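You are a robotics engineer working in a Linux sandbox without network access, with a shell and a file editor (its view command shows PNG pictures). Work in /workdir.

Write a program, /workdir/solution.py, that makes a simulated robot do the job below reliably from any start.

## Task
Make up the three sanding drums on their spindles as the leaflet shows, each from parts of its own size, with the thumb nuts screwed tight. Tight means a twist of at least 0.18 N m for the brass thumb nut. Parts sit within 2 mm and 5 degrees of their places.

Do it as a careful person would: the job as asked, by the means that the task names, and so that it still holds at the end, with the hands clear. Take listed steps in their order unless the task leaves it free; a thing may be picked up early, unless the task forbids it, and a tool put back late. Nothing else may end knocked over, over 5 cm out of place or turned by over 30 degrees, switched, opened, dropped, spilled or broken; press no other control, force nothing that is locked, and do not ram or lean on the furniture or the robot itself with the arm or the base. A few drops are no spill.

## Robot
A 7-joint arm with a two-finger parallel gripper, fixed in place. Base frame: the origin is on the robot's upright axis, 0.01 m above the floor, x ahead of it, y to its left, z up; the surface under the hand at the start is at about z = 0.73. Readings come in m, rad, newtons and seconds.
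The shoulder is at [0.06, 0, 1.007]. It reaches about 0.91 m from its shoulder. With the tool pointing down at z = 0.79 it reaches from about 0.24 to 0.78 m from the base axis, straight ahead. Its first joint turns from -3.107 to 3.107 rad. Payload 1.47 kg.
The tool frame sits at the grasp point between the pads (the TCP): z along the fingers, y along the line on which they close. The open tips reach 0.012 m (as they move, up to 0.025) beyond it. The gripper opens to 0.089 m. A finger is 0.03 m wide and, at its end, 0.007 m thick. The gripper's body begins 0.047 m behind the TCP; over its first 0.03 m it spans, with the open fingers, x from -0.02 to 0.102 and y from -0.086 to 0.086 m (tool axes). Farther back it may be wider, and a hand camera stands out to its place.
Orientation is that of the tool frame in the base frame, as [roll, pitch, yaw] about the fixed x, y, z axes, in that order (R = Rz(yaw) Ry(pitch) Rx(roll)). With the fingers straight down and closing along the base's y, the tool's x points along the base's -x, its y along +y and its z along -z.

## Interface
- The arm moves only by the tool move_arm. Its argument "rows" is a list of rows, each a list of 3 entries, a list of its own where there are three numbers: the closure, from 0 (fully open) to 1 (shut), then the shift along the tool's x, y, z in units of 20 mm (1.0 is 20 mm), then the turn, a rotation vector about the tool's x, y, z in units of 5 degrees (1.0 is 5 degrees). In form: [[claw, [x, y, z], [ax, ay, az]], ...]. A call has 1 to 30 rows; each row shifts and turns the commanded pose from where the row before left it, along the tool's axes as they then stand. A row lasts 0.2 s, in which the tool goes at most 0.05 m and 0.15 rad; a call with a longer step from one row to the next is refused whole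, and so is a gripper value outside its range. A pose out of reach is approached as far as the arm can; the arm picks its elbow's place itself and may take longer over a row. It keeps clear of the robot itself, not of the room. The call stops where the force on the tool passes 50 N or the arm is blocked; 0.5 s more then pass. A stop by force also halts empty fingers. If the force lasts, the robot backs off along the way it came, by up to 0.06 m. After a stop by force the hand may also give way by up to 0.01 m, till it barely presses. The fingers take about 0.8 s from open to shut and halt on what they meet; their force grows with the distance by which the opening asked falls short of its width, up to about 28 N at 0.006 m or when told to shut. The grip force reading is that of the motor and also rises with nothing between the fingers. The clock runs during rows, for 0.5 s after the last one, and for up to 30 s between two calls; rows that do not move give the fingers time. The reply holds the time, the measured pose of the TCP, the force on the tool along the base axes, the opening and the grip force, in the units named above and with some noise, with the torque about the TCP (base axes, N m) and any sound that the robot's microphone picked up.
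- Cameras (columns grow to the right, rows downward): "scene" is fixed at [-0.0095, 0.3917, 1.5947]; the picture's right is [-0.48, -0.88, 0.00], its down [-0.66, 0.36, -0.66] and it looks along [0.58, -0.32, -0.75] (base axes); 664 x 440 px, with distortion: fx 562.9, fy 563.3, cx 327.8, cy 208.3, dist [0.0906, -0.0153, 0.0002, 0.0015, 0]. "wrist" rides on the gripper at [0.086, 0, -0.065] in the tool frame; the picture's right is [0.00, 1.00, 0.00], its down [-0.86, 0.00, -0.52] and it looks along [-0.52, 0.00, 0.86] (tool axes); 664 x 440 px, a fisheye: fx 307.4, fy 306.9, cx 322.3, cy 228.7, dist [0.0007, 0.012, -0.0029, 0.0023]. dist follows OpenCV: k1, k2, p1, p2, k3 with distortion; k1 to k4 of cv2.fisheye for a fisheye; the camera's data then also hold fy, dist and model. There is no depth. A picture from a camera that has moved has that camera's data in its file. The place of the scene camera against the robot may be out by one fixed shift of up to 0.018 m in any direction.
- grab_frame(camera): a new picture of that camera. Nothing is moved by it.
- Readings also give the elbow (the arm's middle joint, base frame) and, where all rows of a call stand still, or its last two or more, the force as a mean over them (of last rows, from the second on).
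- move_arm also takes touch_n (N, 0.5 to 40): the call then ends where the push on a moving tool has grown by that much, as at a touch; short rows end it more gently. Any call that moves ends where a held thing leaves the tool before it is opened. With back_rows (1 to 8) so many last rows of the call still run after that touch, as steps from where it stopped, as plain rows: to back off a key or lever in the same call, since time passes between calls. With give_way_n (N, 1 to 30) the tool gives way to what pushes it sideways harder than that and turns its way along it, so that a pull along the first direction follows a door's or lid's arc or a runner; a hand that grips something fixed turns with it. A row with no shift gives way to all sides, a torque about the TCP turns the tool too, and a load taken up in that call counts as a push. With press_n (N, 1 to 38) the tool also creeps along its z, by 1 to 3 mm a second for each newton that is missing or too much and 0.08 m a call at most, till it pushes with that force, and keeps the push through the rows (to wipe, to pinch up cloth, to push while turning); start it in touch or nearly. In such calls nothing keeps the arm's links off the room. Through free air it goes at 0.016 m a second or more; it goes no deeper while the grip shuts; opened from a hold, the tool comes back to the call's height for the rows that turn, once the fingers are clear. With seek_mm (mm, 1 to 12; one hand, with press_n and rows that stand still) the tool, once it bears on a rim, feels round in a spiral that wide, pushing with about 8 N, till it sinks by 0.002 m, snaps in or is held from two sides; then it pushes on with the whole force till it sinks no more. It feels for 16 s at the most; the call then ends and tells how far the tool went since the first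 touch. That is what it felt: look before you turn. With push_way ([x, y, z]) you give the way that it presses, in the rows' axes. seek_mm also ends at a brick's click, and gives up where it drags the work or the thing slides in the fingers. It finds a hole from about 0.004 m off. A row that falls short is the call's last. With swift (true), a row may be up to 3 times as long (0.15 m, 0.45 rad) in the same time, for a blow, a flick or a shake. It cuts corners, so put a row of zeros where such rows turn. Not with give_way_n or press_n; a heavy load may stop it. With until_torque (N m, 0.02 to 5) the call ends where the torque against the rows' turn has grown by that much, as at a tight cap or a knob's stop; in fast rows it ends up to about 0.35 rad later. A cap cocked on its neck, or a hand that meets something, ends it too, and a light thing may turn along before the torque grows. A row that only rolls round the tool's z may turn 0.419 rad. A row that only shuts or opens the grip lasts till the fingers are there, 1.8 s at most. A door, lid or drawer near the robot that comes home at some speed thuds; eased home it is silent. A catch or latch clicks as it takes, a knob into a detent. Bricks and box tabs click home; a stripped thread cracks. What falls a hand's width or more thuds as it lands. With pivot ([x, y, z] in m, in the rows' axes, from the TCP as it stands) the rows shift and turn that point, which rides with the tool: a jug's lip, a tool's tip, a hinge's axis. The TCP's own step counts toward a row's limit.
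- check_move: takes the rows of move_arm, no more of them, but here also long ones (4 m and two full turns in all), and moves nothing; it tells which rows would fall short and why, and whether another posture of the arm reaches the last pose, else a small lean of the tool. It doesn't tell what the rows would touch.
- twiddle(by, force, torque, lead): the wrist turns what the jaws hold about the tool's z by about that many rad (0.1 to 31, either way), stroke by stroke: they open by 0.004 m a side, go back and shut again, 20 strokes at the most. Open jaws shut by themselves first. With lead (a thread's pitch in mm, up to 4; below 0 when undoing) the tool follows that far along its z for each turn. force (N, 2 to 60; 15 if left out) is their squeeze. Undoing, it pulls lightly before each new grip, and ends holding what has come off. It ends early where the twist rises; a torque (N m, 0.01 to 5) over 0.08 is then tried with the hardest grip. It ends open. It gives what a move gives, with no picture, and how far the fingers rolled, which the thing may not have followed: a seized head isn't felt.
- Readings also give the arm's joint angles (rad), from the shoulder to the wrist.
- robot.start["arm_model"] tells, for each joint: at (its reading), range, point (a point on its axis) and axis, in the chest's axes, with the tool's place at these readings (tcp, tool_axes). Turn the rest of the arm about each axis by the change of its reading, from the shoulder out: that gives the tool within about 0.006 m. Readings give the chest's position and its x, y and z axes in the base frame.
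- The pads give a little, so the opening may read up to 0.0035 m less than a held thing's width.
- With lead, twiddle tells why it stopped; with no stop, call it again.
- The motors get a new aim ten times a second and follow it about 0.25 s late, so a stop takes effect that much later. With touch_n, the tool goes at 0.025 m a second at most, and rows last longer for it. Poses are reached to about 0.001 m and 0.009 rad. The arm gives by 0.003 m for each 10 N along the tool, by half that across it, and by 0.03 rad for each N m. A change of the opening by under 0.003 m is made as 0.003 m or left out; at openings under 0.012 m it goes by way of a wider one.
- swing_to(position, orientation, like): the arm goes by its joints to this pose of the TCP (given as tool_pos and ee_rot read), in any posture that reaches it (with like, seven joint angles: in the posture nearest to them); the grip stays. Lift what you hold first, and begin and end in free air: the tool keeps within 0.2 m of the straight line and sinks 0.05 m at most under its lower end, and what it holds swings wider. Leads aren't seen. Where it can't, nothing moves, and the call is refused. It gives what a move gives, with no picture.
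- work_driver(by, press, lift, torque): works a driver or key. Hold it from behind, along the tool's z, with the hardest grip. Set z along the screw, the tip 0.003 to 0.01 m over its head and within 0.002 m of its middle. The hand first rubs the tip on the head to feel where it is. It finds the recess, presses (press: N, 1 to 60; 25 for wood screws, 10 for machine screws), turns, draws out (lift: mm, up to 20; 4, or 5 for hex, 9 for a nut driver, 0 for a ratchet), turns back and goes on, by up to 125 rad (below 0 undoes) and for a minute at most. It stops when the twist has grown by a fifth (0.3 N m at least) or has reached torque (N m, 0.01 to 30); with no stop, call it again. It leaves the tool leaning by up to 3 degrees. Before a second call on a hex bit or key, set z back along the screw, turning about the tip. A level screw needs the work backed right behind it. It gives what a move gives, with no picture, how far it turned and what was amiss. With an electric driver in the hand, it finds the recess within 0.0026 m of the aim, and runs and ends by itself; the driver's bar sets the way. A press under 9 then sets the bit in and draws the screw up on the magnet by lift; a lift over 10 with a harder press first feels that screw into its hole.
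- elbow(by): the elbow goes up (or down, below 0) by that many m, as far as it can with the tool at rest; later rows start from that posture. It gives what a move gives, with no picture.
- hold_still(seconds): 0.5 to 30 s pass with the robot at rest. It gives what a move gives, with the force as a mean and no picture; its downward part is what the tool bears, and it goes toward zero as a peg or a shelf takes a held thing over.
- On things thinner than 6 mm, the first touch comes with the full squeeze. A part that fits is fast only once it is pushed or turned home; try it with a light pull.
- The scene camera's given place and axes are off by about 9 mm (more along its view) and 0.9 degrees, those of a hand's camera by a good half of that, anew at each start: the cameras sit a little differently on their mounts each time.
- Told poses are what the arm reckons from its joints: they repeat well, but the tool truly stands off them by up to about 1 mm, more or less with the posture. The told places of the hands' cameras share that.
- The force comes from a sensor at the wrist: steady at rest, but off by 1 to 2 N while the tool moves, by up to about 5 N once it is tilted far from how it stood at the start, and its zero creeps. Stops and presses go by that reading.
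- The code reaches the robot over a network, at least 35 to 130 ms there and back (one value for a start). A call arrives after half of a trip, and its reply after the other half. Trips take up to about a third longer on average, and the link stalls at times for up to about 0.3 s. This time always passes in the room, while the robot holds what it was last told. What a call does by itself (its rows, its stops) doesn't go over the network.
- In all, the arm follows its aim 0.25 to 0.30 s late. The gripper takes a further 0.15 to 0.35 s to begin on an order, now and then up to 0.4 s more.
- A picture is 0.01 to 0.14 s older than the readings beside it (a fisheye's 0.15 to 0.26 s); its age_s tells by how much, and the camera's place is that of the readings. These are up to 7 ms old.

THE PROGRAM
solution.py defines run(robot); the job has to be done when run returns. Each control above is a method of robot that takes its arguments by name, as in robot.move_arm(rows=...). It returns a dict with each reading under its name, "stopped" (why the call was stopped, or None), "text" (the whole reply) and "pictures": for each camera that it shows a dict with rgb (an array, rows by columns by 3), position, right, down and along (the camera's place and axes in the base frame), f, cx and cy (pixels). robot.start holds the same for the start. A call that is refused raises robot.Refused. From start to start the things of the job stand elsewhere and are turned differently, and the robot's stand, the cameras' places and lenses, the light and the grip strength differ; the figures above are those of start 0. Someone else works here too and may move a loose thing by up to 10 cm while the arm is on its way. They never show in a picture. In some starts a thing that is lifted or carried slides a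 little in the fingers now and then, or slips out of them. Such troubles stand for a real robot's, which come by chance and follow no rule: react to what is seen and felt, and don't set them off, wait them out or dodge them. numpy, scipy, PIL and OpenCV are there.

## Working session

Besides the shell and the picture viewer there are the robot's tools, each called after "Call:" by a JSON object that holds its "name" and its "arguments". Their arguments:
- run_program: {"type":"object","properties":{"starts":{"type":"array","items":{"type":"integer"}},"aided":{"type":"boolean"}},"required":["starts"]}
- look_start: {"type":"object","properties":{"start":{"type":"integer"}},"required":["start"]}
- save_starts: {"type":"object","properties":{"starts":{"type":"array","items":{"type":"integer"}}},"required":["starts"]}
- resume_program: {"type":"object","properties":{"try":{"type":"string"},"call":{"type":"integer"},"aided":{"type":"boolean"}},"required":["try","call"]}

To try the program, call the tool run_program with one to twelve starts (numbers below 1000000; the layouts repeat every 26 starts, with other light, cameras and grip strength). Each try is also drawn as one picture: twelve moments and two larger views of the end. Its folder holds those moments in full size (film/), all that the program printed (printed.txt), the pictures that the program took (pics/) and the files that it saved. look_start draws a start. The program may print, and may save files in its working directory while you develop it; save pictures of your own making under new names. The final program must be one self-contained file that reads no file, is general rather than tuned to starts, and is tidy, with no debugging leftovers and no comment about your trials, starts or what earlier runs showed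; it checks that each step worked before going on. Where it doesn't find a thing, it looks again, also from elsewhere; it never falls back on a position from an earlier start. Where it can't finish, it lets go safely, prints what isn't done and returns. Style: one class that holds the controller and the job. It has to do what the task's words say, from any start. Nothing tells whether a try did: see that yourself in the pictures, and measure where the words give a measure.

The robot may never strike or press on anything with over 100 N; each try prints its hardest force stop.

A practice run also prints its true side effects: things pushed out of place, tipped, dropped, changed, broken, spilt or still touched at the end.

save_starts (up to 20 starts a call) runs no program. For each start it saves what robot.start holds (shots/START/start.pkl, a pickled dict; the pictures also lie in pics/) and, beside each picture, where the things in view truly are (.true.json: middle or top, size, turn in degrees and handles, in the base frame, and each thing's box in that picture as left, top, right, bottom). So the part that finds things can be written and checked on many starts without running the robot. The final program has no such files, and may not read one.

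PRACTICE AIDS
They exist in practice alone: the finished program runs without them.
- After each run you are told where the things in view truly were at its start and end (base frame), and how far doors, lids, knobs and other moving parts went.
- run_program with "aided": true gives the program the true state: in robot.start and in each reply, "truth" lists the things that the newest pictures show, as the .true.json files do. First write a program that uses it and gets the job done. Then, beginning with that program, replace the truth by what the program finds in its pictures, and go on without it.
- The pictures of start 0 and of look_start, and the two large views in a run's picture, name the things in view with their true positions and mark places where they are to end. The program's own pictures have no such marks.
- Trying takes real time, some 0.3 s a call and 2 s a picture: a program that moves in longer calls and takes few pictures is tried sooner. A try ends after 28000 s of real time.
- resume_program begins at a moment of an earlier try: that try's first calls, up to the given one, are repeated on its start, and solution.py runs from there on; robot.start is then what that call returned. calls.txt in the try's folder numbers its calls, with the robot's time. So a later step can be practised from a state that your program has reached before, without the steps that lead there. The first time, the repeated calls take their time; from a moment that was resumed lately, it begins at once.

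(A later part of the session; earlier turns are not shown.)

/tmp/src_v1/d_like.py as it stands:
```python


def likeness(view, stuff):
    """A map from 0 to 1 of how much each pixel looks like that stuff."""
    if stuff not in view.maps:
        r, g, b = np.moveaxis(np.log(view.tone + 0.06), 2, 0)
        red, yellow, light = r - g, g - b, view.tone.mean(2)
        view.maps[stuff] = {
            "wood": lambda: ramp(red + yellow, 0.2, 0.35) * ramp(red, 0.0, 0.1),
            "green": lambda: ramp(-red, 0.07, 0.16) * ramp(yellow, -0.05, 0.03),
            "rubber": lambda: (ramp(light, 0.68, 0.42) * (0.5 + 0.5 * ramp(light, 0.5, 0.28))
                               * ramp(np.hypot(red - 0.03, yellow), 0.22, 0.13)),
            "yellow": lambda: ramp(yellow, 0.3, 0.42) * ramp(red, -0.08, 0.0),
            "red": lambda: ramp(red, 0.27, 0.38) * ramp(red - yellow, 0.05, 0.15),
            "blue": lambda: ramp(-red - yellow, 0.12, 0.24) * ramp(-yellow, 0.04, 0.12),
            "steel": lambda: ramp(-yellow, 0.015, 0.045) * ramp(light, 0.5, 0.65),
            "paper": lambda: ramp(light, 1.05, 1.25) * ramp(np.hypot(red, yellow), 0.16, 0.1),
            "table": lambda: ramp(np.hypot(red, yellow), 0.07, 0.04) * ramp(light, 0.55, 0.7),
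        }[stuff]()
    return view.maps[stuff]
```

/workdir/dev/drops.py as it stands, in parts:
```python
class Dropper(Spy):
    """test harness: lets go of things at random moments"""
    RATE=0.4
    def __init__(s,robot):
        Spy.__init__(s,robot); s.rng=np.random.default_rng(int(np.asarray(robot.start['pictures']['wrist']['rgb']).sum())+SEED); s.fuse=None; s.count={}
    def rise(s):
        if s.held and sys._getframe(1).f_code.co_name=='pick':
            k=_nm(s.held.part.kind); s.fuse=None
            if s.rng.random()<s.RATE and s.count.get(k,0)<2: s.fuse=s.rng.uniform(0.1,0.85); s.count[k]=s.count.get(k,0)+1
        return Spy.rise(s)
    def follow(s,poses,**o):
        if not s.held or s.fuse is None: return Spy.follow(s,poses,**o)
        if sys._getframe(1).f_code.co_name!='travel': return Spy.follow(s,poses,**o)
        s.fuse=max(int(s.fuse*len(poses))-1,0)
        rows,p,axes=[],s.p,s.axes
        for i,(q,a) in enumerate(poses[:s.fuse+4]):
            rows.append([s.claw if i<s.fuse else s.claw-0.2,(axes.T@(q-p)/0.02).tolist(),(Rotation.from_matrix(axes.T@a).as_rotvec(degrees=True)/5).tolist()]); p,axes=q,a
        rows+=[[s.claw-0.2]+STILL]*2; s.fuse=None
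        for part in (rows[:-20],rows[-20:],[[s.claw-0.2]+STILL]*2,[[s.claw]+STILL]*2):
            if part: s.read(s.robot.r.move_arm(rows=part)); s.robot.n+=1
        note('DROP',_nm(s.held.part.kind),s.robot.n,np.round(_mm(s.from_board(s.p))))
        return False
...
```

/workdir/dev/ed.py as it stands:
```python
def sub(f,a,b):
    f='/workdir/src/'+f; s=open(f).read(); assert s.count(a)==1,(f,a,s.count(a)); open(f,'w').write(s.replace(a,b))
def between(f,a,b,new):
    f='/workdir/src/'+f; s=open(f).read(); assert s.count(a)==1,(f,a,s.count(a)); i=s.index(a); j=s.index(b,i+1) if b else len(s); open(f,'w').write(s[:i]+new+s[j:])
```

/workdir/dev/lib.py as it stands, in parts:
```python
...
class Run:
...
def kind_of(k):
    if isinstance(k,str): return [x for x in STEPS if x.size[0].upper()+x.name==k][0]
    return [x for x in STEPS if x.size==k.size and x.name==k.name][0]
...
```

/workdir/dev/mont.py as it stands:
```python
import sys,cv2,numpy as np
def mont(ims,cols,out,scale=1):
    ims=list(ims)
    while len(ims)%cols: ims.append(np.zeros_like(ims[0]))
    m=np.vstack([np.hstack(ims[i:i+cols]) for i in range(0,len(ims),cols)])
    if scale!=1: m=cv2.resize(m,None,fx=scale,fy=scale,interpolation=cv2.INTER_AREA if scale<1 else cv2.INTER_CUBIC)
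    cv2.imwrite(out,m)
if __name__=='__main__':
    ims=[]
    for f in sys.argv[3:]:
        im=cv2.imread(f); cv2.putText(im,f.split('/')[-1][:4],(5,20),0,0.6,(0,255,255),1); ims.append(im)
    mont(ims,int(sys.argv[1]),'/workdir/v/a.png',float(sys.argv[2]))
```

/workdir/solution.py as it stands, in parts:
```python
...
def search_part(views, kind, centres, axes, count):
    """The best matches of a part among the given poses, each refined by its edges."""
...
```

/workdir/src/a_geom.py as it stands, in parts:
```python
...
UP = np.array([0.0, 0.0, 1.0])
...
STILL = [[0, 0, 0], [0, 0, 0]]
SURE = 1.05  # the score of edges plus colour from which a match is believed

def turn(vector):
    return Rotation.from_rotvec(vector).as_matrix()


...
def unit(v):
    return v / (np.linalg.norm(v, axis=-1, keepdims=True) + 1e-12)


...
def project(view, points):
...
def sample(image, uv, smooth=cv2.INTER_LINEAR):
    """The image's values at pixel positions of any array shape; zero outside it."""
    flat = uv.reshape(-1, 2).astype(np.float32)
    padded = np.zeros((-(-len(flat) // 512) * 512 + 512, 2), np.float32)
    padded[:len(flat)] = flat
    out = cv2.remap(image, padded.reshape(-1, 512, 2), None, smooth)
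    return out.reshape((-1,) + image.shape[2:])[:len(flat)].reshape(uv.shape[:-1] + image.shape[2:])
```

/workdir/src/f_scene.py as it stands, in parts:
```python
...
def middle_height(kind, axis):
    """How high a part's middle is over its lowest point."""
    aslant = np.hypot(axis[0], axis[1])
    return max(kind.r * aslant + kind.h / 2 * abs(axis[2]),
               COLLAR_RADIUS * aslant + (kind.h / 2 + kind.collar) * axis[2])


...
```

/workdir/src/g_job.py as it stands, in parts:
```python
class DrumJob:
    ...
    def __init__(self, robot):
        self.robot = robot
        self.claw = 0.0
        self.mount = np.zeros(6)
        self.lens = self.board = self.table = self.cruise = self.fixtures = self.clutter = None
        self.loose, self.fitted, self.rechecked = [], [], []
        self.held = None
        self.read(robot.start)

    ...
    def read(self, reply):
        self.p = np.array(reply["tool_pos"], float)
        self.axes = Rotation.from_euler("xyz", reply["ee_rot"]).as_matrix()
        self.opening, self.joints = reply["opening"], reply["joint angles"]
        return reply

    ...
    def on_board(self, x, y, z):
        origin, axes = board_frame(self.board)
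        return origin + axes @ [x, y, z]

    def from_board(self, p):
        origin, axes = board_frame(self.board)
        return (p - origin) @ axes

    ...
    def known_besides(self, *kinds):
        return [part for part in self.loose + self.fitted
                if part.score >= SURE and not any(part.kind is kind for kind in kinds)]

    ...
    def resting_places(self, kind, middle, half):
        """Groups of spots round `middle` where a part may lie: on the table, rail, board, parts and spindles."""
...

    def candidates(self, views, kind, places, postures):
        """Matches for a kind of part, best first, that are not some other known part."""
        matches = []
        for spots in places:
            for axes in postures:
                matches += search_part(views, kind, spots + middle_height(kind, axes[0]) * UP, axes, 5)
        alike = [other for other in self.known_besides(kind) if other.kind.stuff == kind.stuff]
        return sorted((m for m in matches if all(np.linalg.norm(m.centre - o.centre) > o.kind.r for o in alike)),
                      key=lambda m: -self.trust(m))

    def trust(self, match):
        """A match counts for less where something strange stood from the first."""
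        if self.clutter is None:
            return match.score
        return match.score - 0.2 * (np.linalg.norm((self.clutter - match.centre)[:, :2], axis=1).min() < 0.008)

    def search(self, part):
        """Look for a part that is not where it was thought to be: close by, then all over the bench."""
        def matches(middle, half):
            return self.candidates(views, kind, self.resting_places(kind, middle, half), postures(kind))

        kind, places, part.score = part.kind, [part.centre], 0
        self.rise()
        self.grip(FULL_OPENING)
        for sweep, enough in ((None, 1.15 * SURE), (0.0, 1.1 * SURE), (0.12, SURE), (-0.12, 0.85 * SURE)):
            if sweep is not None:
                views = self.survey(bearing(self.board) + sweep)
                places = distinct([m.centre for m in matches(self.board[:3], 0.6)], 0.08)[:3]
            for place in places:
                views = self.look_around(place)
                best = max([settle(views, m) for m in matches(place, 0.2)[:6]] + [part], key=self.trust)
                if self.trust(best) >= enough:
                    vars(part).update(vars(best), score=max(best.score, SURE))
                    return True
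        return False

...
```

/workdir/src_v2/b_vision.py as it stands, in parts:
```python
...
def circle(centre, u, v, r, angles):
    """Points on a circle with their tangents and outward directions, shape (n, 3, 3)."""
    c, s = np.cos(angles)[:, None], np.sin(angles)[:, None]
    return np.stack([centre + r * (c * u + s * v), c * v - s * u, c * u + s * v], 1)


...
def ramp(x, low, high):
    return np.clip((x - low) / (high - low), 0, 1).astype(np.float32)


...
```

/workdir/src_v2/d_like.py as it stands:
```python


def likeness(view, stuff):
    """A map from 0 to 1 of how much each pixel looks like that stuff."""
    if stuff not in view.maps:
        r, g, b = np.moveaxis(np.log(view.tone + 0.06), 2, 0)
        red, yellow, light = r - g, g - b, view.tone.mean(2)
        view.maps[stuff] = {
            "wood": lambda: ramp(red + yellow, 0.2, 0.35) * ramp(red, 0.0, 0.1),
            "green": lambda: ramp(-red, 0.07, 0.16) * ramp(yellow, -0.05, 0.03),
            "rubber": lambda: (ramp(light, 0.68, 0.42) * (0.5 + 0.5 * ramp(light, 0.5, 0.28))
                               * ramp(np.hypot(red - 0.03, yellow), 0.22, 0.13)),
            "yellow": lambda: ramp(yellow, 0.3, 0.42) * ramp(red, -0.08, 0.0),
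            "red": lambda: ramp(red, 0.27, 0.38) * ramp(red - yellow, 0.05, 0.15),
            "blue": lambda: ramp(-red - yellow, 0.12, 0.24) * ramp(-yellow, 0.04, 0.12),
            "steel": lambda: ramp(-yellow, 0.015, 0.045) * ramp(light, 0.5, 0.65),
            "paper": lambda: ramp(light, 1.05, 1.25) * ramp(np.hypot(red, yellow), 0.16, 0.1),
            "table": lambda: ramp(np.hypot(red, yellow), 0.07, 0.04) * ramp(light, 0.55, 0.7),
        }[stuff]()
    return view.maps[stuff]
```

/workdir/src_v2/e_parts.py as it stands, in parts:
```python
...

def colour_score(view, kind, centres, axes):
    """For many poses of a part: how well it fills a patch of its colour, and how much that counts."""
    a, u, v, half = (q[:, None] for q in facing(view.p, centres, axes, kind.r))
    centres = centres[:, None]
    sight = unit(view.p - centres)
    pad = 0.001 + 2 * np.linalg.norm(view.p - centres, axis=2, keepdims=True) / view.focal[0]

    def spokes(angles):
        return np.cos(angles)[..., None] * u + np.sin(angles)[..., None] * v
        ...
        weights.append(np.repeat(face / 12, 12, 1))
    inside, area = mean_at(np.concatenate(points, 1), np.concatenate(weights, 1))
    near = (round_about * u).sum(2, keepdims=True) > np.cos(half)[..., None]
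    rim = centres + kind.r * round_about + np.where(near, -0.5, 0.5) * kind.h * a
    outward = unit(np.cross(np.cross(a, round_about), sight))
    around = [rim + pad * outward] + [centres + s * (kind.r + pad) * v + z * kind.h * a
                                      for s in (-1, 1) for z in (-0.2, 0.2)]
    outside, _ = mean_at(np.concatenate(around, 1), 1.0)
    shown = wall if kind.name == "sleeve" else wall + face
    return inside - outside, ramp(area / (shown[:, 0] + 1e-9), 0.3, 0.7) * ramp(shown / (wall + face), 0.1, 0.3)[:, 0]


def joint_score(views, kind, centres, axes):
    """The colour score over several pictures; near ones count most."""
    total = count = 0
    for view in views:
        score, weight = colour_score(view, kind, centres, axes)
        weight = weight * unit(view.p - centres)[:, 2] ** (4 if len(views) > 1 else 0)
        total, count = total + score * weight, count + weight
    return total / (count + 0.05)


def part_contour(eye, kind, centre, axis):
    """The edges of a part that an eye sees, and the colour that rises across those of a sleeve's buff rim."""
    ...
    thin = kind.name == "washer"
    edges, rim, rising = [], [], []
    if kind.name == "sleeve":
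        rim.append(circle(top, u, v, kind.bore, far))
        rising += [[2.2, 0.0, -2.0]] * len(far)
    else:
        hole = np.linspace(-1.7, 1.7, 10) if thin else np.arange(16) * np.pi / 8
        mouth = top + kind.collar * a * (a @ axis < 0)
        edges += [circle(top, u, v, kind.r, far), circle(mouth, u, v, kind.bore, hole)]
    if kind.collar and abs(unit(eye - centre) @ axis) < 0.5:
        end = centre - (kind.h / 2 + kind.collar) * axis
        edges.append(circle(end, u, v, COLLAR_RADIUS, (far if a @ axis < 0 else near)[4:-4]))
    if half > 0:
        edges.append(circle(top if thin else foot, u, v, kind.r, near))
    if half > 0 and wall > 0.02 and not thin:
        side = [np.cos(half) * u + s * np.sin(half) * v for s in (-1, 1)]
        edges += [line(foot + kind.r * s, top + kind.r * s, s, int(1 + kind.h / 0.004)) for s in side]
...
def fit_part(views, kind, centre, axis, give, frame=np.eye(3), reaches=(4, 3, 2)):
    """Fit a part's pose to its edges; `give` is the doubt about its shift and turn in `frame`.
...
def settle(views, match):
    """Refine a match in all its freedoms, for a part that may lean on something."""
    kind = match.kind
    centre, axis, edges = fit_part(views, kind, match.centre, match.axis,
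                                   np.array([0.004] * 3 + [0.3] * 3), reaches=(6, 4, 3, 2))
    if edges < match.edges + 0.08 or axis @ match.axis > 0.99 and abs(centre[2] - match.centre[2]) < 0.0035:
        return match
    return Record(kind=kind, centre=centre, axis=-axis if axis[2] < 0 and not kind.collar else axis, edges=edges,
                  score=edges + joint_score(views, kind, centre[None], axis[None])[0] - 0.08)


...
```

View /tmp/a.png

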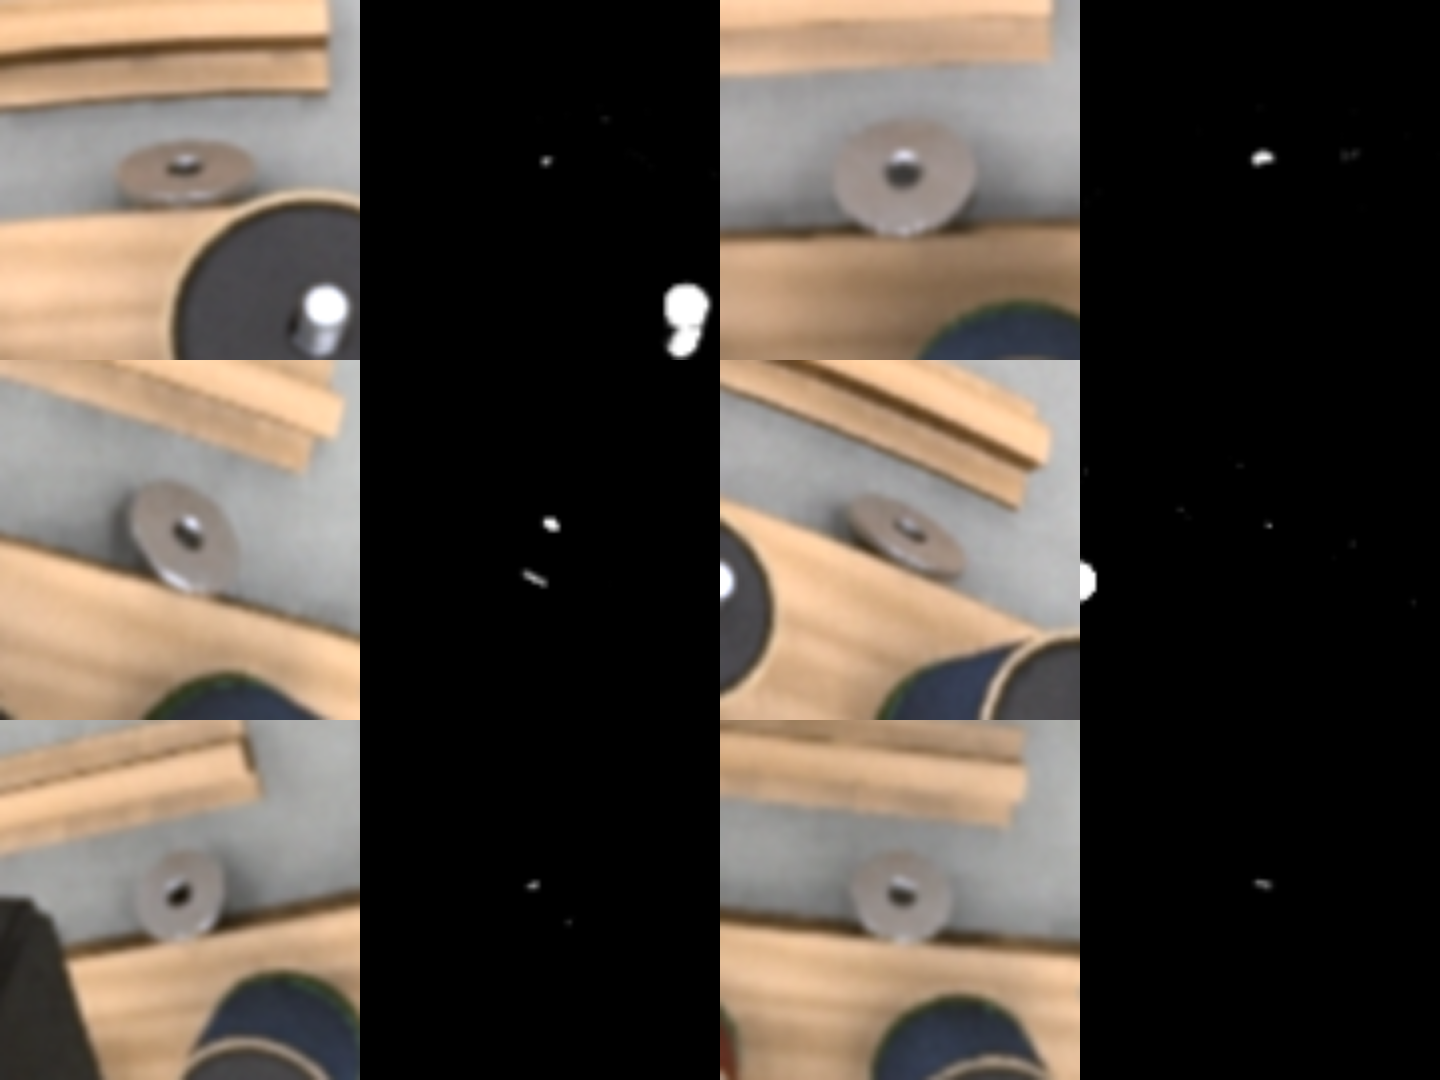

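```bash
cd /workdir && cat > /tmp/t.py <<'E'
exec(open('dev/lib.py').read())
R=Run('022_start39'); j=R.job; k=kind_of('Mwasher'); c=np.array([0.649,-0.019,0.761])
ax=turn([0,0,j.board[3]])
for i in (159,160,161,162,166,167):
    v=R[i]; r,g,b=np.moveaxis(np.log(v.tone+0.06),2,0); F=np.dstack([r-g,g-b,v.tone.mean(2)])
    def at(P): return sample(F,project(v,np.array(P))).mean(0).round(3)
    print(i,'lean',at([c+0.011*ax[:,0],c-0.011*ax[:,0]]),'flat',at([[0.693+0.014,0.11,0.765],[0.693-0.014,0.11,0.765]]),'wood',at([j.on_board(0.04,0.03,0),j.on_board(0.04,0.035,0)]),'rail',at([j.on_board(0.04,0.1,-0.008)]),'gap',at([j.on_board(0.02,0.065,-0.022)]))
E
python3 /tmp/t.py
```

```text
159 lean [0.136 0.097 0.719] flat [-0.012 -0.074  1.107] wood [0.193 0.213 1.052] rail [0.205 0.233 1.06 ] gap [-0.003  0.005  0.912]
160 lean [0.073 0.032 0.794] flat [-0.014 -0.09   1.826] wood [0.205 0.23  0.784] rail [0.191 0.199 1.128] gap [0.004 0.008 0.899]
161 lean [0.061 0.047 0.757] flat [-0.032 -0.082  2.04 ] wood [0.182 0.221 0.997] rail [0.186 0.217 1.131] gap [-0.005  0.008  0.927]
162 lean [0.112 0.093 0.698] flat [-0.014 -0.071  1.145] wood [0.195 0.226 1.053] rail [0.203 0.239 1.092] gap [ 0.001 -0.003  0.913]
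166 lean [0.041 0.026 0.751] flat [-0.026 -0.078  1.658] wood [0.187 0.232 0.971] rail [0.18  0.224 1.063] gap [0.006 0.007 0.84 ]
167 lean [0.051 0.033 0.751] flat [-0.029 -0.088  1.767] wood [0.185 0.225 0.969] rail [0.183 0.219 0.951] gap [-0.004  0.012  0.831]
```

```bash
cd /workdir && cat dev/exp5.py | head -30; cat > /tmp/e.py <<'E'
exec(open('dev/ed.py').read())
sub('d_like.py','''            "table": lambda: ramp(np.hypot(red, yellow), 0.07, 0.04) * ramp(light, 0.55, 0.7),
        }[stuff]()
    return view.maps[stuff]
''','''            "table": lambda: ramp(np.hypot(red, yellow), 0.07, 0.04) * ramp(light, 0.55, 0.7),
            "hole": lambda: ramp(cv2.cornerMinEigenVal(g, 11), 0.0002, 0.0008),
        }[stuff]()
    return view.maps[stuff]


def ring_score(view, rings):
    """For rings of points: how well edges of any colour run along them."""
    if "edges" not in view.maps:
        square = ((cv2.Sobel(view.tone, -1, 1, 0) + 1j * cv2.Sobel(view.tone, -1, 0, 1)) ** 2).mean(2)
        soft = cv2.GaussianBlur(np.dstack([square.real, square.imag, np.abs(square)]), (0, 0), 1.3)
        view.maps["edges"] = soft[..., :2] / (soft[..., 2:] + 0.004)
    uv = project(view, rings)
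    along = unit(np.roll(uv, 1, 1) - np.roll(uv, -1, 1)) @ [1, 1j]
    return -(sample(view.maps["edges"], uv) @ [1, -1j] * along ** 2).real.mean(1)
''')
sub('e_parts.py','''def colour_score(''','''def mirrors(kind, axes):
    """Whether a part takes on the colours around it, as steel does that lies aslant."""
    return (kind.stuff == "steel") & (axes[..., 2] < 0.98)


def colour_score(''')
sub('e_parts.py','''    shown = wall if kind.name == "sleeve" else wall + face
    return inside - outside, ramp''','''    score = inside - outside
    if mirrors(kind, axes).all():
        score = sum(share * ring_score(view, centres + kind.h / 2 * a + r * round_about)
                    for share, r in ((0.7, kind.r), (0.3, kind.bore)))
    shown = wall if kind.name == "sleeve" else wall + face
    return score, ramp''')
sub('e_parts.py','''    for view in views:
        uv = project(view, centres + kind.r * unit((view.p - centres) * [1, 1, 0]) * 0.7)
        seen = sample(view.clear, uv, cv2.INTER_NEAREST)
        near = cv2.dilate(likeness(view, kind.stuff), np''','''    stuff, aside = ("hole", 0.0) if mirrors(kind, axes).all() else (kind.stuff, 0.7 * kind.r)
    for view in views:
        uv = project(view, centres + aside * unit((view.p - centres) * [1, 1, 0]))
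        seen = sample(view.clear, uv, cv2.INTER_NEAREST)
        near = cv2.dilate(likeness(view, stuff), np''')
sub('e_parts.py','''or axis @ match.axis > 0.99 and abs(centre[2] - match.centre[2]) < 0.0035:''','''or abs(axis[2]) > 0.99:''')
E
python3 /tmp/e.py; ONLY=washer python3 dev/t_search.py '022_start39' '022_start40' '020*' '01[6-9]*' ; ONLY=nut python3 dev/t_search.py '022_start40' '021*' '020*' 
```

```text
import pickle
np.set_printoptions(precision=3,suppress=True,linewidth=200)
def run(robot):
    j=DrumJob(robot); j.board=np.array(BOARD); j.table=j.board[2]-BOARD_HEIGHT; j.cruise=j.table+0.16
    for k in STEPS[13:]:
        seat=j.seat_of(k)
        def nut():
            t=robot.grab_frame(camera='wrist')['truth']
            return [x['yaw'] for x in t if 'nut' in x['name'] and np.linalg.norm(np.array(x['centre'])-seat)<0.01]
        j.go_over(seat,j.work_attitude()); j.grip(0.04)
        for dz in (0.007,0.003):
            j.lower(j.on_board(k.spindle,0,k.seat+dz+tip_reach(2*k.r)),j.work_attitude(),(0.007,0.0035,0))
            j.grip(0); out=[]; y0=nut()
            for i in range(12):
                r=j.read(robot.move_arm(rows=[[1,[0,0,0],[0,0,0.5]]]*2)); out.append(r['moment'][2])
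            print(k.size,dz,'grip',r['gripper_force'],r['opening'],y0,nut(),np.array(out))
            res=[]
            for tq in (0.18,0.2,0.22,0.24,0.26,0.28):
                j.grip(0.04); j.slide(j.p,j.work_attitude()); j.grip(0)
                r=j.read(robot.move_arm(rows=[[1,[0,0,0],[0,0,0.5]]]*16,until_torque=tq)); res.append((tq,(r['stopped'] or '')[11:18],r['moment'][2]))
                if r['stopped']: s=r['stopped']
            print(res,nut())
            j.grip(0.04); j.slide(j.p,j.work_attitude())
    print(s)
BOARD=[0.6127577977183822, 0.05249962093077193, 0.7665875108554187, -1.5484471552673769]
022_start39 Mwasher 159 true tilt 136 | 1.60 t72 e116.6; 1.50 t73 e214.7; | next 1.38 t65 e272.1 n 108 cpu 18
022_start39 Mwasher 227 true tilt 136 | 1.64 t70 e395.1; 1.29 t71 e368.0; | next 1.04 t65 e324.4 n 47 cpu 2
022_start40 Lwasher 166 true tilt 0 | 1.97 t0 e0.2; 1.17 t25 e4.8; | next 1.03 t65 e217.7 n 108 cpu 14
022_start40 Lwasher 173 true tilt 0 | 1.91 t0 e0.1; 1.43 t73 e158.8; | next 1.12 t65 e182.4 n 113 cpu 13
020_start17 Lwasher 86 true tilt 0 | 1.96 t0 e1.0; 1.22 t71 e176.3; | next 1.07 t65 e180.3 n 108 cpu 16
016_start20 Lwasher 113 true tilt 19 | 1.50 t17 e1.0; 1.49 t17 e1.0; | next 1.01 t65 e222.2 n 110 cpu 11
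016_start20 Lwasher 120 true tilt 6 | 1.56 t0 e2.0; 1.08 t72 e218.0; | next 0.97 t65 e228.9 n 108 cpu 10
016_start20 Lwasher 127 true tilt 5 | 1.63 t0 e2.0; 0.96 t71 e207.8; | next 0.88 t25 e219.1 n 103 cpu 11
016_start20 Lwasher 134 true tilt 0 | 1.98 t0 e0.2; 1.07 t72 e224.6; | next 0.91 t25 e220.7 n 103 cpu 11
016_start20 Lwasher 141 true tilt 0 | 1.98 t0 e1.2; 1.05 t72 e216.6; | next 0.89 t25 e224.1 n 97 cpu 12
016_start20 Lwasher 148 true tilt 0 | 1.97 t0 e1.2; 1.09 t72 e225.2; | next 0.95 t65 e225.7 n 101 cpu 12
016_start20 Lwasher 155 true tilt 0 | 1.97 t0 e1.0; 1.00 t72 e217.3; | next 0.92 t25 e228.0 n 102 cpu 11
016_start20 Lwasher 162 true tilt 0 | 1.97 t0 e0.5; 0.94 t72 e216.7; | next 0.91 t25 e228.4 n 102 cpu 10
016_start20 Lwasher 169 true tilt 0 | 1.97 t0 e0.1; 1.02 t72 e214.9; | next 0.93 t25 e226.5 n 101 cpu 11
016_start20 Lwasher 176 true tilt 0 | 1.97 t0 e0.3; 0.98 t72 e191.5; | next 0.93 t25 e225.9 n 103 cpu 12
016_start20 Lwasher 183 true tilt 0 | 1.98 t0 e0.4; 0.94 t72 e213.8; | next 0.91 t25 e227.3 n 101 cpu 13
016_start20 Lwasher 190 true tilt 0 | 1.98 t0 e0.9; 0.94 t25 e227.3; | next 0.94 t25 e227.3 n 99 cpu 11
016_start20 Lwasher 197 true tilt 0 | 1.98 t0 e0.9; 0.95 t72 e215.1; | next 0.93 t25 e226.1 n 101 cpu 10
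016_start20 Lwasher 204 true tilt 0 | 1.98 t0 e0.3; 0.98 t72 e218.3; | next 0.89 t25 e229.4 n 101 cpu 11
016_start20 Lwasher 211 true tilt 0 | 1.98 t0 e0.5; 1.00 t72 e218.8; | next 0.91 t25 e229.3 n 99 cpu 11
016_start20 Lwasher 218 true tilt 0 | 1.98 t0 e0.7; 1.07 t72 e222.1; | next 0.87 t25 e228.2 n 97 cpu 12
016_start20 Lwasher 228 true tilt 0 | 1.98 t0 e0.4; 1.16 t70 e142.5; | next 0.93 t65 e217.7 n 98 cpu 11
016_start20 Lwasher 235 true tilt 0 | 1.98 t0 e0.6; 1.01 t25 e9.8; | next 0.96 t65 e135.9 n 103 cpu 11
022_start40 Lnut 197 true tilt 0 | 1.46 t0 e0.6; 1.32 t180 e4.8; | next 1.02 t47 e264.6 n 13 cpu 2
021_start29 Snut 98 true tilt 0 | 1.58 t0 e0.6; 1.15 t180 e4.9; | next 0.84 t135 e85.0 n 46 cpu 3
021_start31 Snut 101 true tilt 0 | 1.40 t0 e1.3; 1.39 t180 e4.3; | next 0.82 t0 e169.2 n 16 cpu 2
021_start32 Mnut 121 true tilt 0 | 1.48 t0 e1.0; 1.36 t180 e5.4; | next 0.72 t180 e172.5 n 25 cpu 4
020_start20 Snut 102 true tilt 180 | 1.69 t180 e0.9; 1.46 t12 e2.9; | next 0.75 t90 e177.9 n 12 cpu 1
020_start20 Snut 109 true tilt None | 1.66 t180 eNone; 1.37 t10 eNone; | next 0.82 t90 eNone n 11 cpu 1
020_start20 Snut 117 true tilt 0 | 1.46 t0 e1.0; 1.32 t180 e4.5; | next 0.86 t0 e168.2 n 15 cpu 2Traceback (most recent call last):
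  File "/workdir/dev/t_search.py", line 10, in <module>
    R=Run(d[5:]); j=R.job
  File "<string>", line 29, in __init__
IndexError: list index out of range
```

```bash
cd /workdir && cat > /tmp/t.py <<'E'
exec(open('dev/lib.py').read())
rows=[]
for name,i,kk in (('021_start31',101,'Snut'),('020_start20',102,'Snut')):
    R=Run(name); j=R.job; k=kind_of(kk); V=R[i:i+4]
    j.loose,j.fitted=pickle.loads(V[0].state)
    for p in j.loose+j.fitted: p.kind=kind_of(p.kind)
    part=[p for p in j.loose if p.kind is k][0]
    for ax in (UP,-UP):
        m=j.candidates(V,k,j.resting_places(k,part.centre,0.06)[:1],[ax[None]])[0]; print(name,ax,m.edges,m.colour,j.from_board(m.centre))
        f=fit_part(V,k,m.centre,m.axis,np.array([0.003]*3+[0]*3)); print('  free z',j.from_board(f[0]),f[2])
        ims=[]
        for v in V:
            u=project(v,m.centre); s=22; sc=8
            im=cv2.resize(cv2.getRectSubPix(np.clip(v.tone[:,:,::-1]*170,0,255).astype(np.uint8),(2*s,2*s),tuple(map(float,u))),None,fx=sc,fy=sc,interpolation=cv2.INTER_CUBIC)
            for q in (project(v,part_contour(v.p,k,m.centre,m.axis)[0][:,0])-u+s)*sc: cv2.circle(im,tuple(np.round(q).astype(int)),1,(0,0,255),-1)
            ims.append(im)
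        rows.append(np.hstack(ims))
cv2.imwrite('/tmp/a.png',np.vstack(rows))
E
python3 /tmp/t.py
```

```text
021_start31 [0. 0. 1.] 0.4722222222222222 0.9248893086376395 [ 0.2188 -0.044  -0.0122]
  free z [ 0.219  -0.0439 -0.0142] 0.6006944444444444
021_start31 [-0. -0. -1.] 0.5173611111111112 0.8684749681632472 [ 0.2189 -0.0439 -0.0168]
  free z [ 0.2189 -0.044  -0.0152] 0.5902777777777778
020_start20 [0. 0. 1.] 0.2881944444444444 0.8813083152367897 [ 0.0448  0.1688 -0.0122]
  free z [ 0.0447  0.1692 -0.0171] 0.6006944444444444
020_start20 [-0. -0. -1.] 0.7777777777777778 0.9074075414027661 [ 0.0447  0.1691 -0.0169]
  free z [ 0.0446  0.1692 -0.0172] 0.7743055555555556
```

View /tmp/a.png

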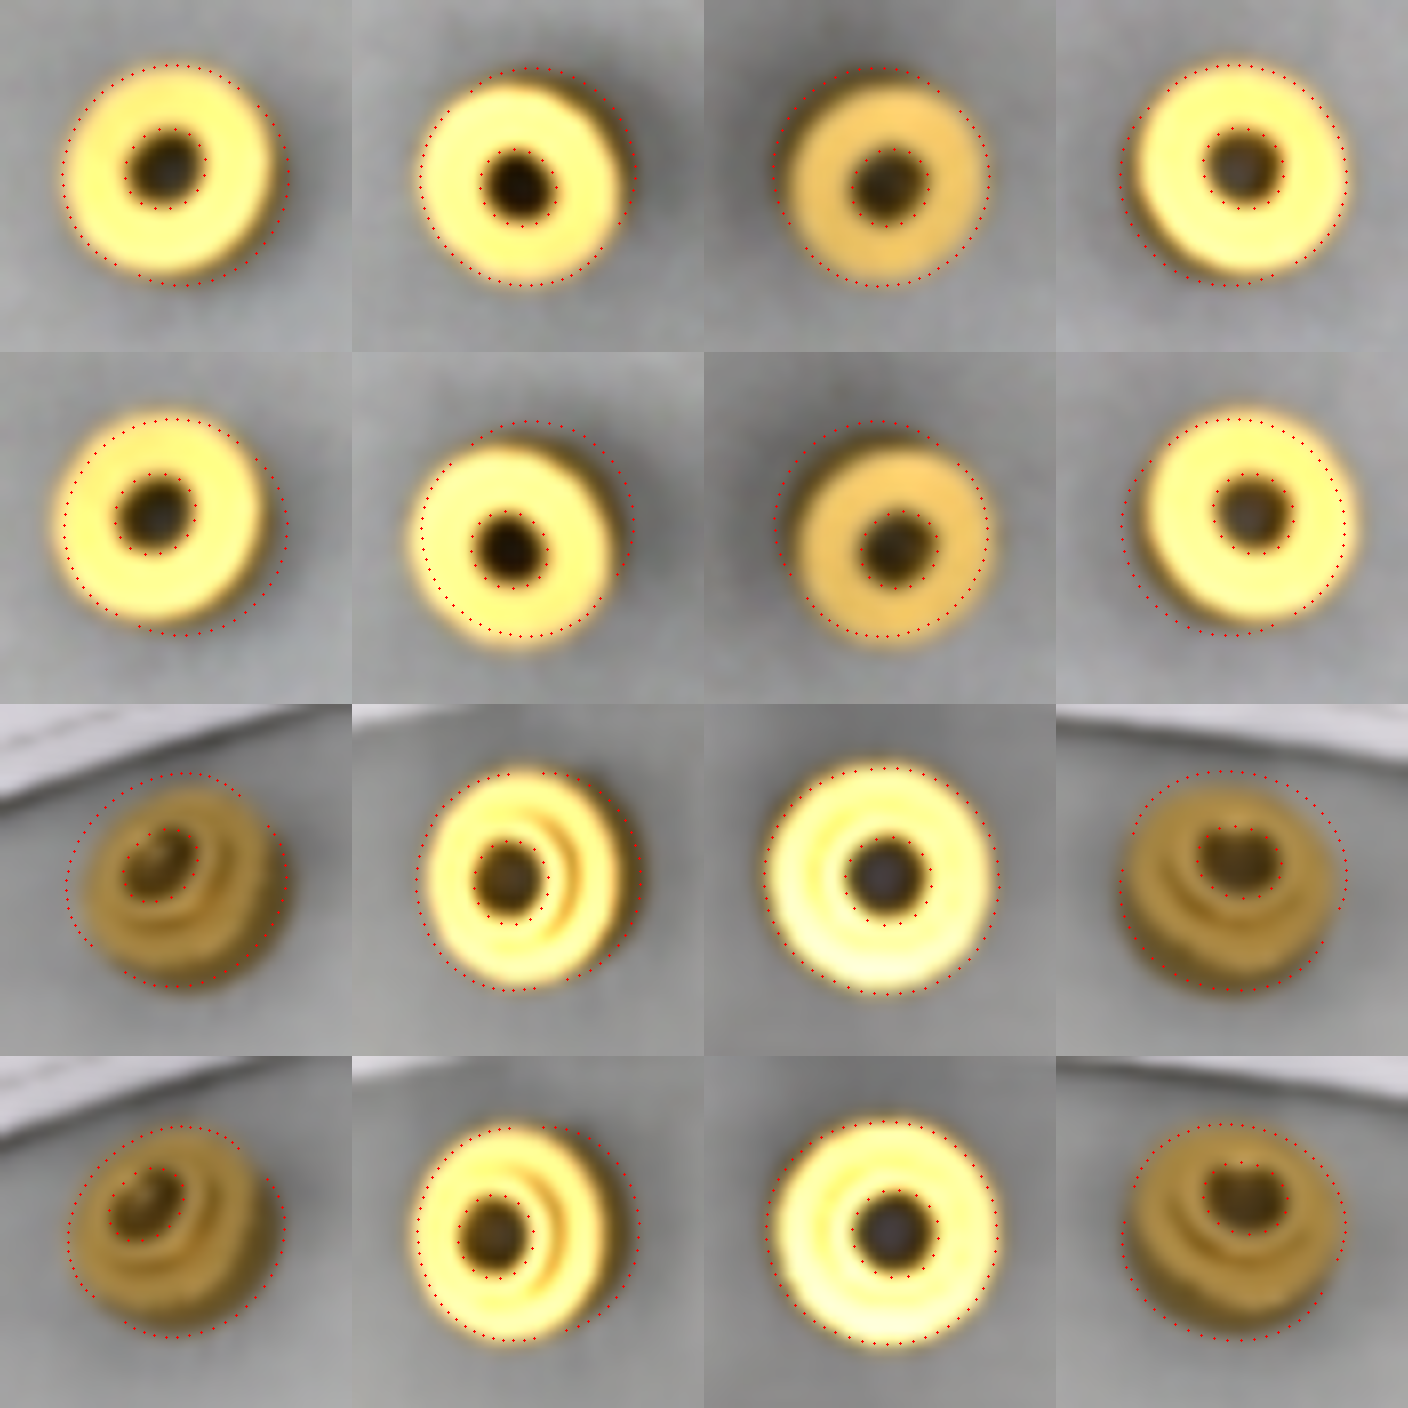

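```bash
cd /workdir && cat > /tmp/t.py <<'E'
exec(open('dev/lib.py').read())
import inspect
src=open('src/e_parts.py').read()
exec(src.replace("edges += [circle(top, u, v, kind.r, far)","edges += [circle(top, u, v, kind.r - DELTA, far)"))
for name,i,kk in (('021_start31',101,'Snut'),('022_start40',197,'Lnut'),('021_start32',121,'Mnut'),('020_start20',117,'Snut'),('020_start20',102,'Snut'),('020_start20',109,'Snut')):
    R=Run(name); j=R.job; k=kind_of(kk); V=R[i:i+4]
    j.loose,j.fitted=pickle.loads(V[0].state)
    for p in j.loose+j.fitted: p.kind=kind_of(p.kind)
    part=[p for p in j.loose if p.kind is k][0]; out=[]
    for DELTA in (0,0.0003,0.0005,0.0007):
        s=[j.candidates(V,k,j.resting_places(k,part.centre,0.2)[:1],[ax[None]])[0].score for ax in (UP,-UP)]
        out.append('%.2f/%.2f'%tuple(s))
    print(name,i,*out)
E
python3 /tmp/t.py
```

```text
021_start31 101 1.40/1.39 1.57/1.32 1.59/1.29 1.59/1.26
022_start40 197 1.46/1.32 1.59/1.29 1.59/1.26 1.59/1.22
021_start32 121 1.48/1.36 1.58/1.31 1.60/1.28 1.59/1.26
020_start20 117 1.46/1.32 1.57/1.28 1.59/1.26 1.59/1.21
020_start20 102 1.17/1.69 1.20/1.70 1.25/1.68 1.28/1.68
020_start20 109 1.17/1.66 1.21/1.68 1.25/1.64 1.29/1.60
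```

```bash
cd /workdir && cat dev/t_conf.py | head -30; cat > /tmp/e.py <<'E'
exec(open('dev/ed.py').read())
sub('e_parts.py','edges += [circle(top, u, v, kind.r, far)','edges += [circle(top, u, v, kind.r - 0.0004 * (kind.name == "nut"), far)')
sub('d_like.py','''    along = unit(np.roll(uv, 1, 1) - np.roll(uv, -1, 1)) @ [1, 1j]
    return -(sample(view.maps["edges"], uv) @ [1, -1j] * along ** 2).real.mean(1)''','''    along = (unit(np.roll(uv, 1, 1) - np.roll(uv, -1, 1)) @ [1, 1j]) ** 2
    return (sample(view.maps["edges"], uv) @ [1, -1j] * (along.mean(1, keepdims=True) - along)).real.mean(1)''')
sub('d_like.py','how well edges of any colour run along them.','how well edges of any colour bend along them.')
sub('e_parts.py','''axis[None])[0] - 0.08)''','''axis[None])[0])''')
between('g_job.py','    def trust(','    def search(','''    def trust(self, match):
        """A match counts for less if it leans, or lies where something strange stood from the first."""
        strange = np.linalg.norm((self.clutter - match.centre)[:, :2], axis=1).min(initial=1) < 0.008
        return match.score - 0.08 * (0.1 < abs(match.axis[2]) < 0.99) - 0.2 * strange

''')
sub('g_job.py','''self.fixtures = self.clutter = None
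''','''self.fixtures = None
        self.clutter = np.zeros((0, 3))
''')
E
python3 /tmp/e.py; ONLY=washer python3 dev/t_search.py '022_start39' '022_start40' '020*' '016_start20' | head -9
```

```text
exec(open('/workdir/dev/lib.py').read())
import collections
def true_of(v,kind,near):
    T=[t for t in v.truth or [] if (kind.name if kind.name!='drum' else 'rubber') in t['name'] and (kind.name=='nut' or kind.size in t['name'])]
    return min(T,key=lambda t:np.linalg.norm(t['centre']-near)) if T else None
S=collections.defaultdict(list)
for f in sorted(sum([glob.glob(f'/workdir/runs/{p}/log.pkl') for p in sys.argv[1:]],[])):
    R=Run(f.split('/')[-2]); seen=collections.Counter()
    for i,d in enumerate(R.log):
        for who,k,c,a,ok in d['asks']:
            k=kind_of(k); seen[nm(k)]+=1
            if seen[nm(k)]>9: continue
            v=R[i]; t=true_of(v,k,c)
            if not t or np.linalg.norm(t['centre']-c)>0.006: continue
            tc=np.r_[t['centre'][:2],c[2]]; dist=np.linalg.norm(v.tool_p-c)
            stage=who if who in('seated','check_place') else 'hover' if dist>0.09 else 'near' if dist>0.03 else 'shut'
            toward=unit((v.p-c)*[1,1,0]); row=[]
            for reaches in ((6,4,3,2),(2,2,2)):
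                cc,ax,e=fit_part([v],k,tc,a,np.array([0.003,0.003,0,0,0,0.1]),reaches=reaches)
                row+=[(cc-tc)@toward*1000,e]
            col=colour_score(v,k,cc[None],ax[None]); S[k.name,stage].append(row+[col[0][0],col[1][0]])
for key in sorted(S):
    a=np.array(S[key]); print('%-7s %-7s n=%2d'%(*key,len(a)),' | '.join('bias %5.2f sd %.2f max %.1f edges %.2f min %.2f'%(a[:,j].mean(),a[:,j].std(),np.abs(a[:,j]).max(),a[:,j+1].mean(),a[:,j+1].min()) for j in (0,2)),'colour min %.2f'%a[a[:,5]>0.3,4].min(initial=9))
022_start39 Mwasher 159 true tilt 136 | 1.23 t41 e1.8; 1.23 t40 e1.7; | next 0.88 t45 e118.4 n 80 cpu 16
022_start39 Mwasher 227 true tilt 136 | 0.85 t47 e167.4; 0.81 t25 e109.7; | next 0.81 t25 e109.7 n 31 cpu 2
022_start40 Lwasher 166 true tilt 0 | 1.97 t0 e0.2; 1.10 t25 e4.8; | next 0.81 t25 e192.1 n 94 cpu 16
022_start40 Lwasher 173 true tilt 0 | 1.91 t0 e0.1; 0.84 t25 e9.6; | next 0.73 t0 e59.8 n 94 cpu 17
020_start17 Lwasher 86 true tilt 0 | 1.96 t0 e1.0; 1.10 t25 e4.0; | next 0.83 t26 e192.9 n 100 cpu 22
016_start20 Lwasher 113 true tilt 19 | 1.48 t17 e1.0; 1.47 t17 e1.0; | next 0.82 t25 e211.0 n 94 cpu 14
016_start20 Lwasher 120 true tilt 6 | 1.56 t0 e2.0; 0.98 t0 e12.4; | next 0.83 t25 e217.5 n 94 cpu 14
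016_start20 Lwasher 127 true tilt 5 | 1.63 t0 e2.0; 0.85 t0 e12.9; | next 0.77 t25 e219.2 n 93 cpu 13
016_start20 Lwasher 134 true tilt 0 | 1.98 t0 e0.2; 0.89 t25 e9.7; | next 0.83 t25 e220.7 n 83 cpu 12Traceback (most recent call last):
  File "/workdir/dev/t_search.py", line 23, in <module>
    print(d[5:],m[1],i,'true tilt',t and t['tilt'],'|',*[f(m)+';' for m in S[:2]],'| next',far and f(far[0]),'n',len(M),'cpu %.0f'%(time.process_time()-t0),flush=True)
    ~~~~~^^^^^^^^^^^^^^^^^^^^^^^^^^^^^^^^^^^^^^^^^^^^^^^^^^^^^^^^^^^^^^^^^^^^^^^^^^^^^^^^^^^^^^^^^^^^^^^^^^^^^^^^^^^^^^^^^^^^^^^^^^^^^^^^^^^^^^^^^^^^^^^^^^^^^^^^^^^^^^
BrokenPipeError: [Errno 32] Broken pipe
Exception ignored on flushing sys.stdout:
BrokenPipeError: [Errno 32] Broken pipe
```

```bash
cd /workdir && cat > /tmp/e.py <<'E'
exec(open('dev/ed.py').read())
between('g_job.py','    def candidates(','    def trust(','''    def candidates(self, views, kind, places, postures):
        """Matches for a kind of part, best first, that are not some other known part."""
        alike, matches = [other for other in self.known_besides(kind) if other.kind.stuff == kind.stuff], []
        for axes in postures:
            for spots in places:
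                matches += [m for m in search_part(views, kind, spots + middle_height(kind, axes[0]) * UP, axes, 5)
                            if all(np.linalg.norm(m.centre - other.centre) > other.kind.r for other in alike)]
            if any(self.trust(m) > CERTAIN for m in matches):
                break
        return sorted(matches, key=self.trust, reverse=True)

''')
sub('a_geom.py','SURE = 1.05  # the score of edges plus colour from which a match is believed','SURE, CERTAIN = 1.05, 1.5  # scores of edges plus colour: a match is believed, and no better one is sought')
E
python3 /tmp/e.py; sed -i 's/s.fuse=s.rng.uniform(0.1,0.85)/s.fuse=min(s.rng.uniform(0.05,1.1),1)/; s/RATE=0.4/RATE=0.45/' dev/drops.py; python3 dev/t_conf.py '020*' '021*' | grep nut; cat src/*.py dev/spy.py dev/drops.py > solution.py; python3 -c "import solution"
```

```text
nut     check_place n=51 bias -0.09 sd 0.67 max 1.4 edges 0.76 min 0.53 | bias -0.08 sd 0.65 max 1.4 edges 0.75 min 0.52 colour min 0.88
nut     hover   n=37 bias  0.19 sd 0.51 max 1.3 edges 0.77 min 0.65 | bias  0.19 sd 0.52 max 1.3 edges 0.77 min 0.67 colour min 0.88
nut     near    n=37 bias -0.28 sd 0.49 max 1.2 edges 0.83 min 0.58 | bias -0.26 sd 0.48 max 1.2 edges 0.83 min 0.52 colour min 0.91
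```

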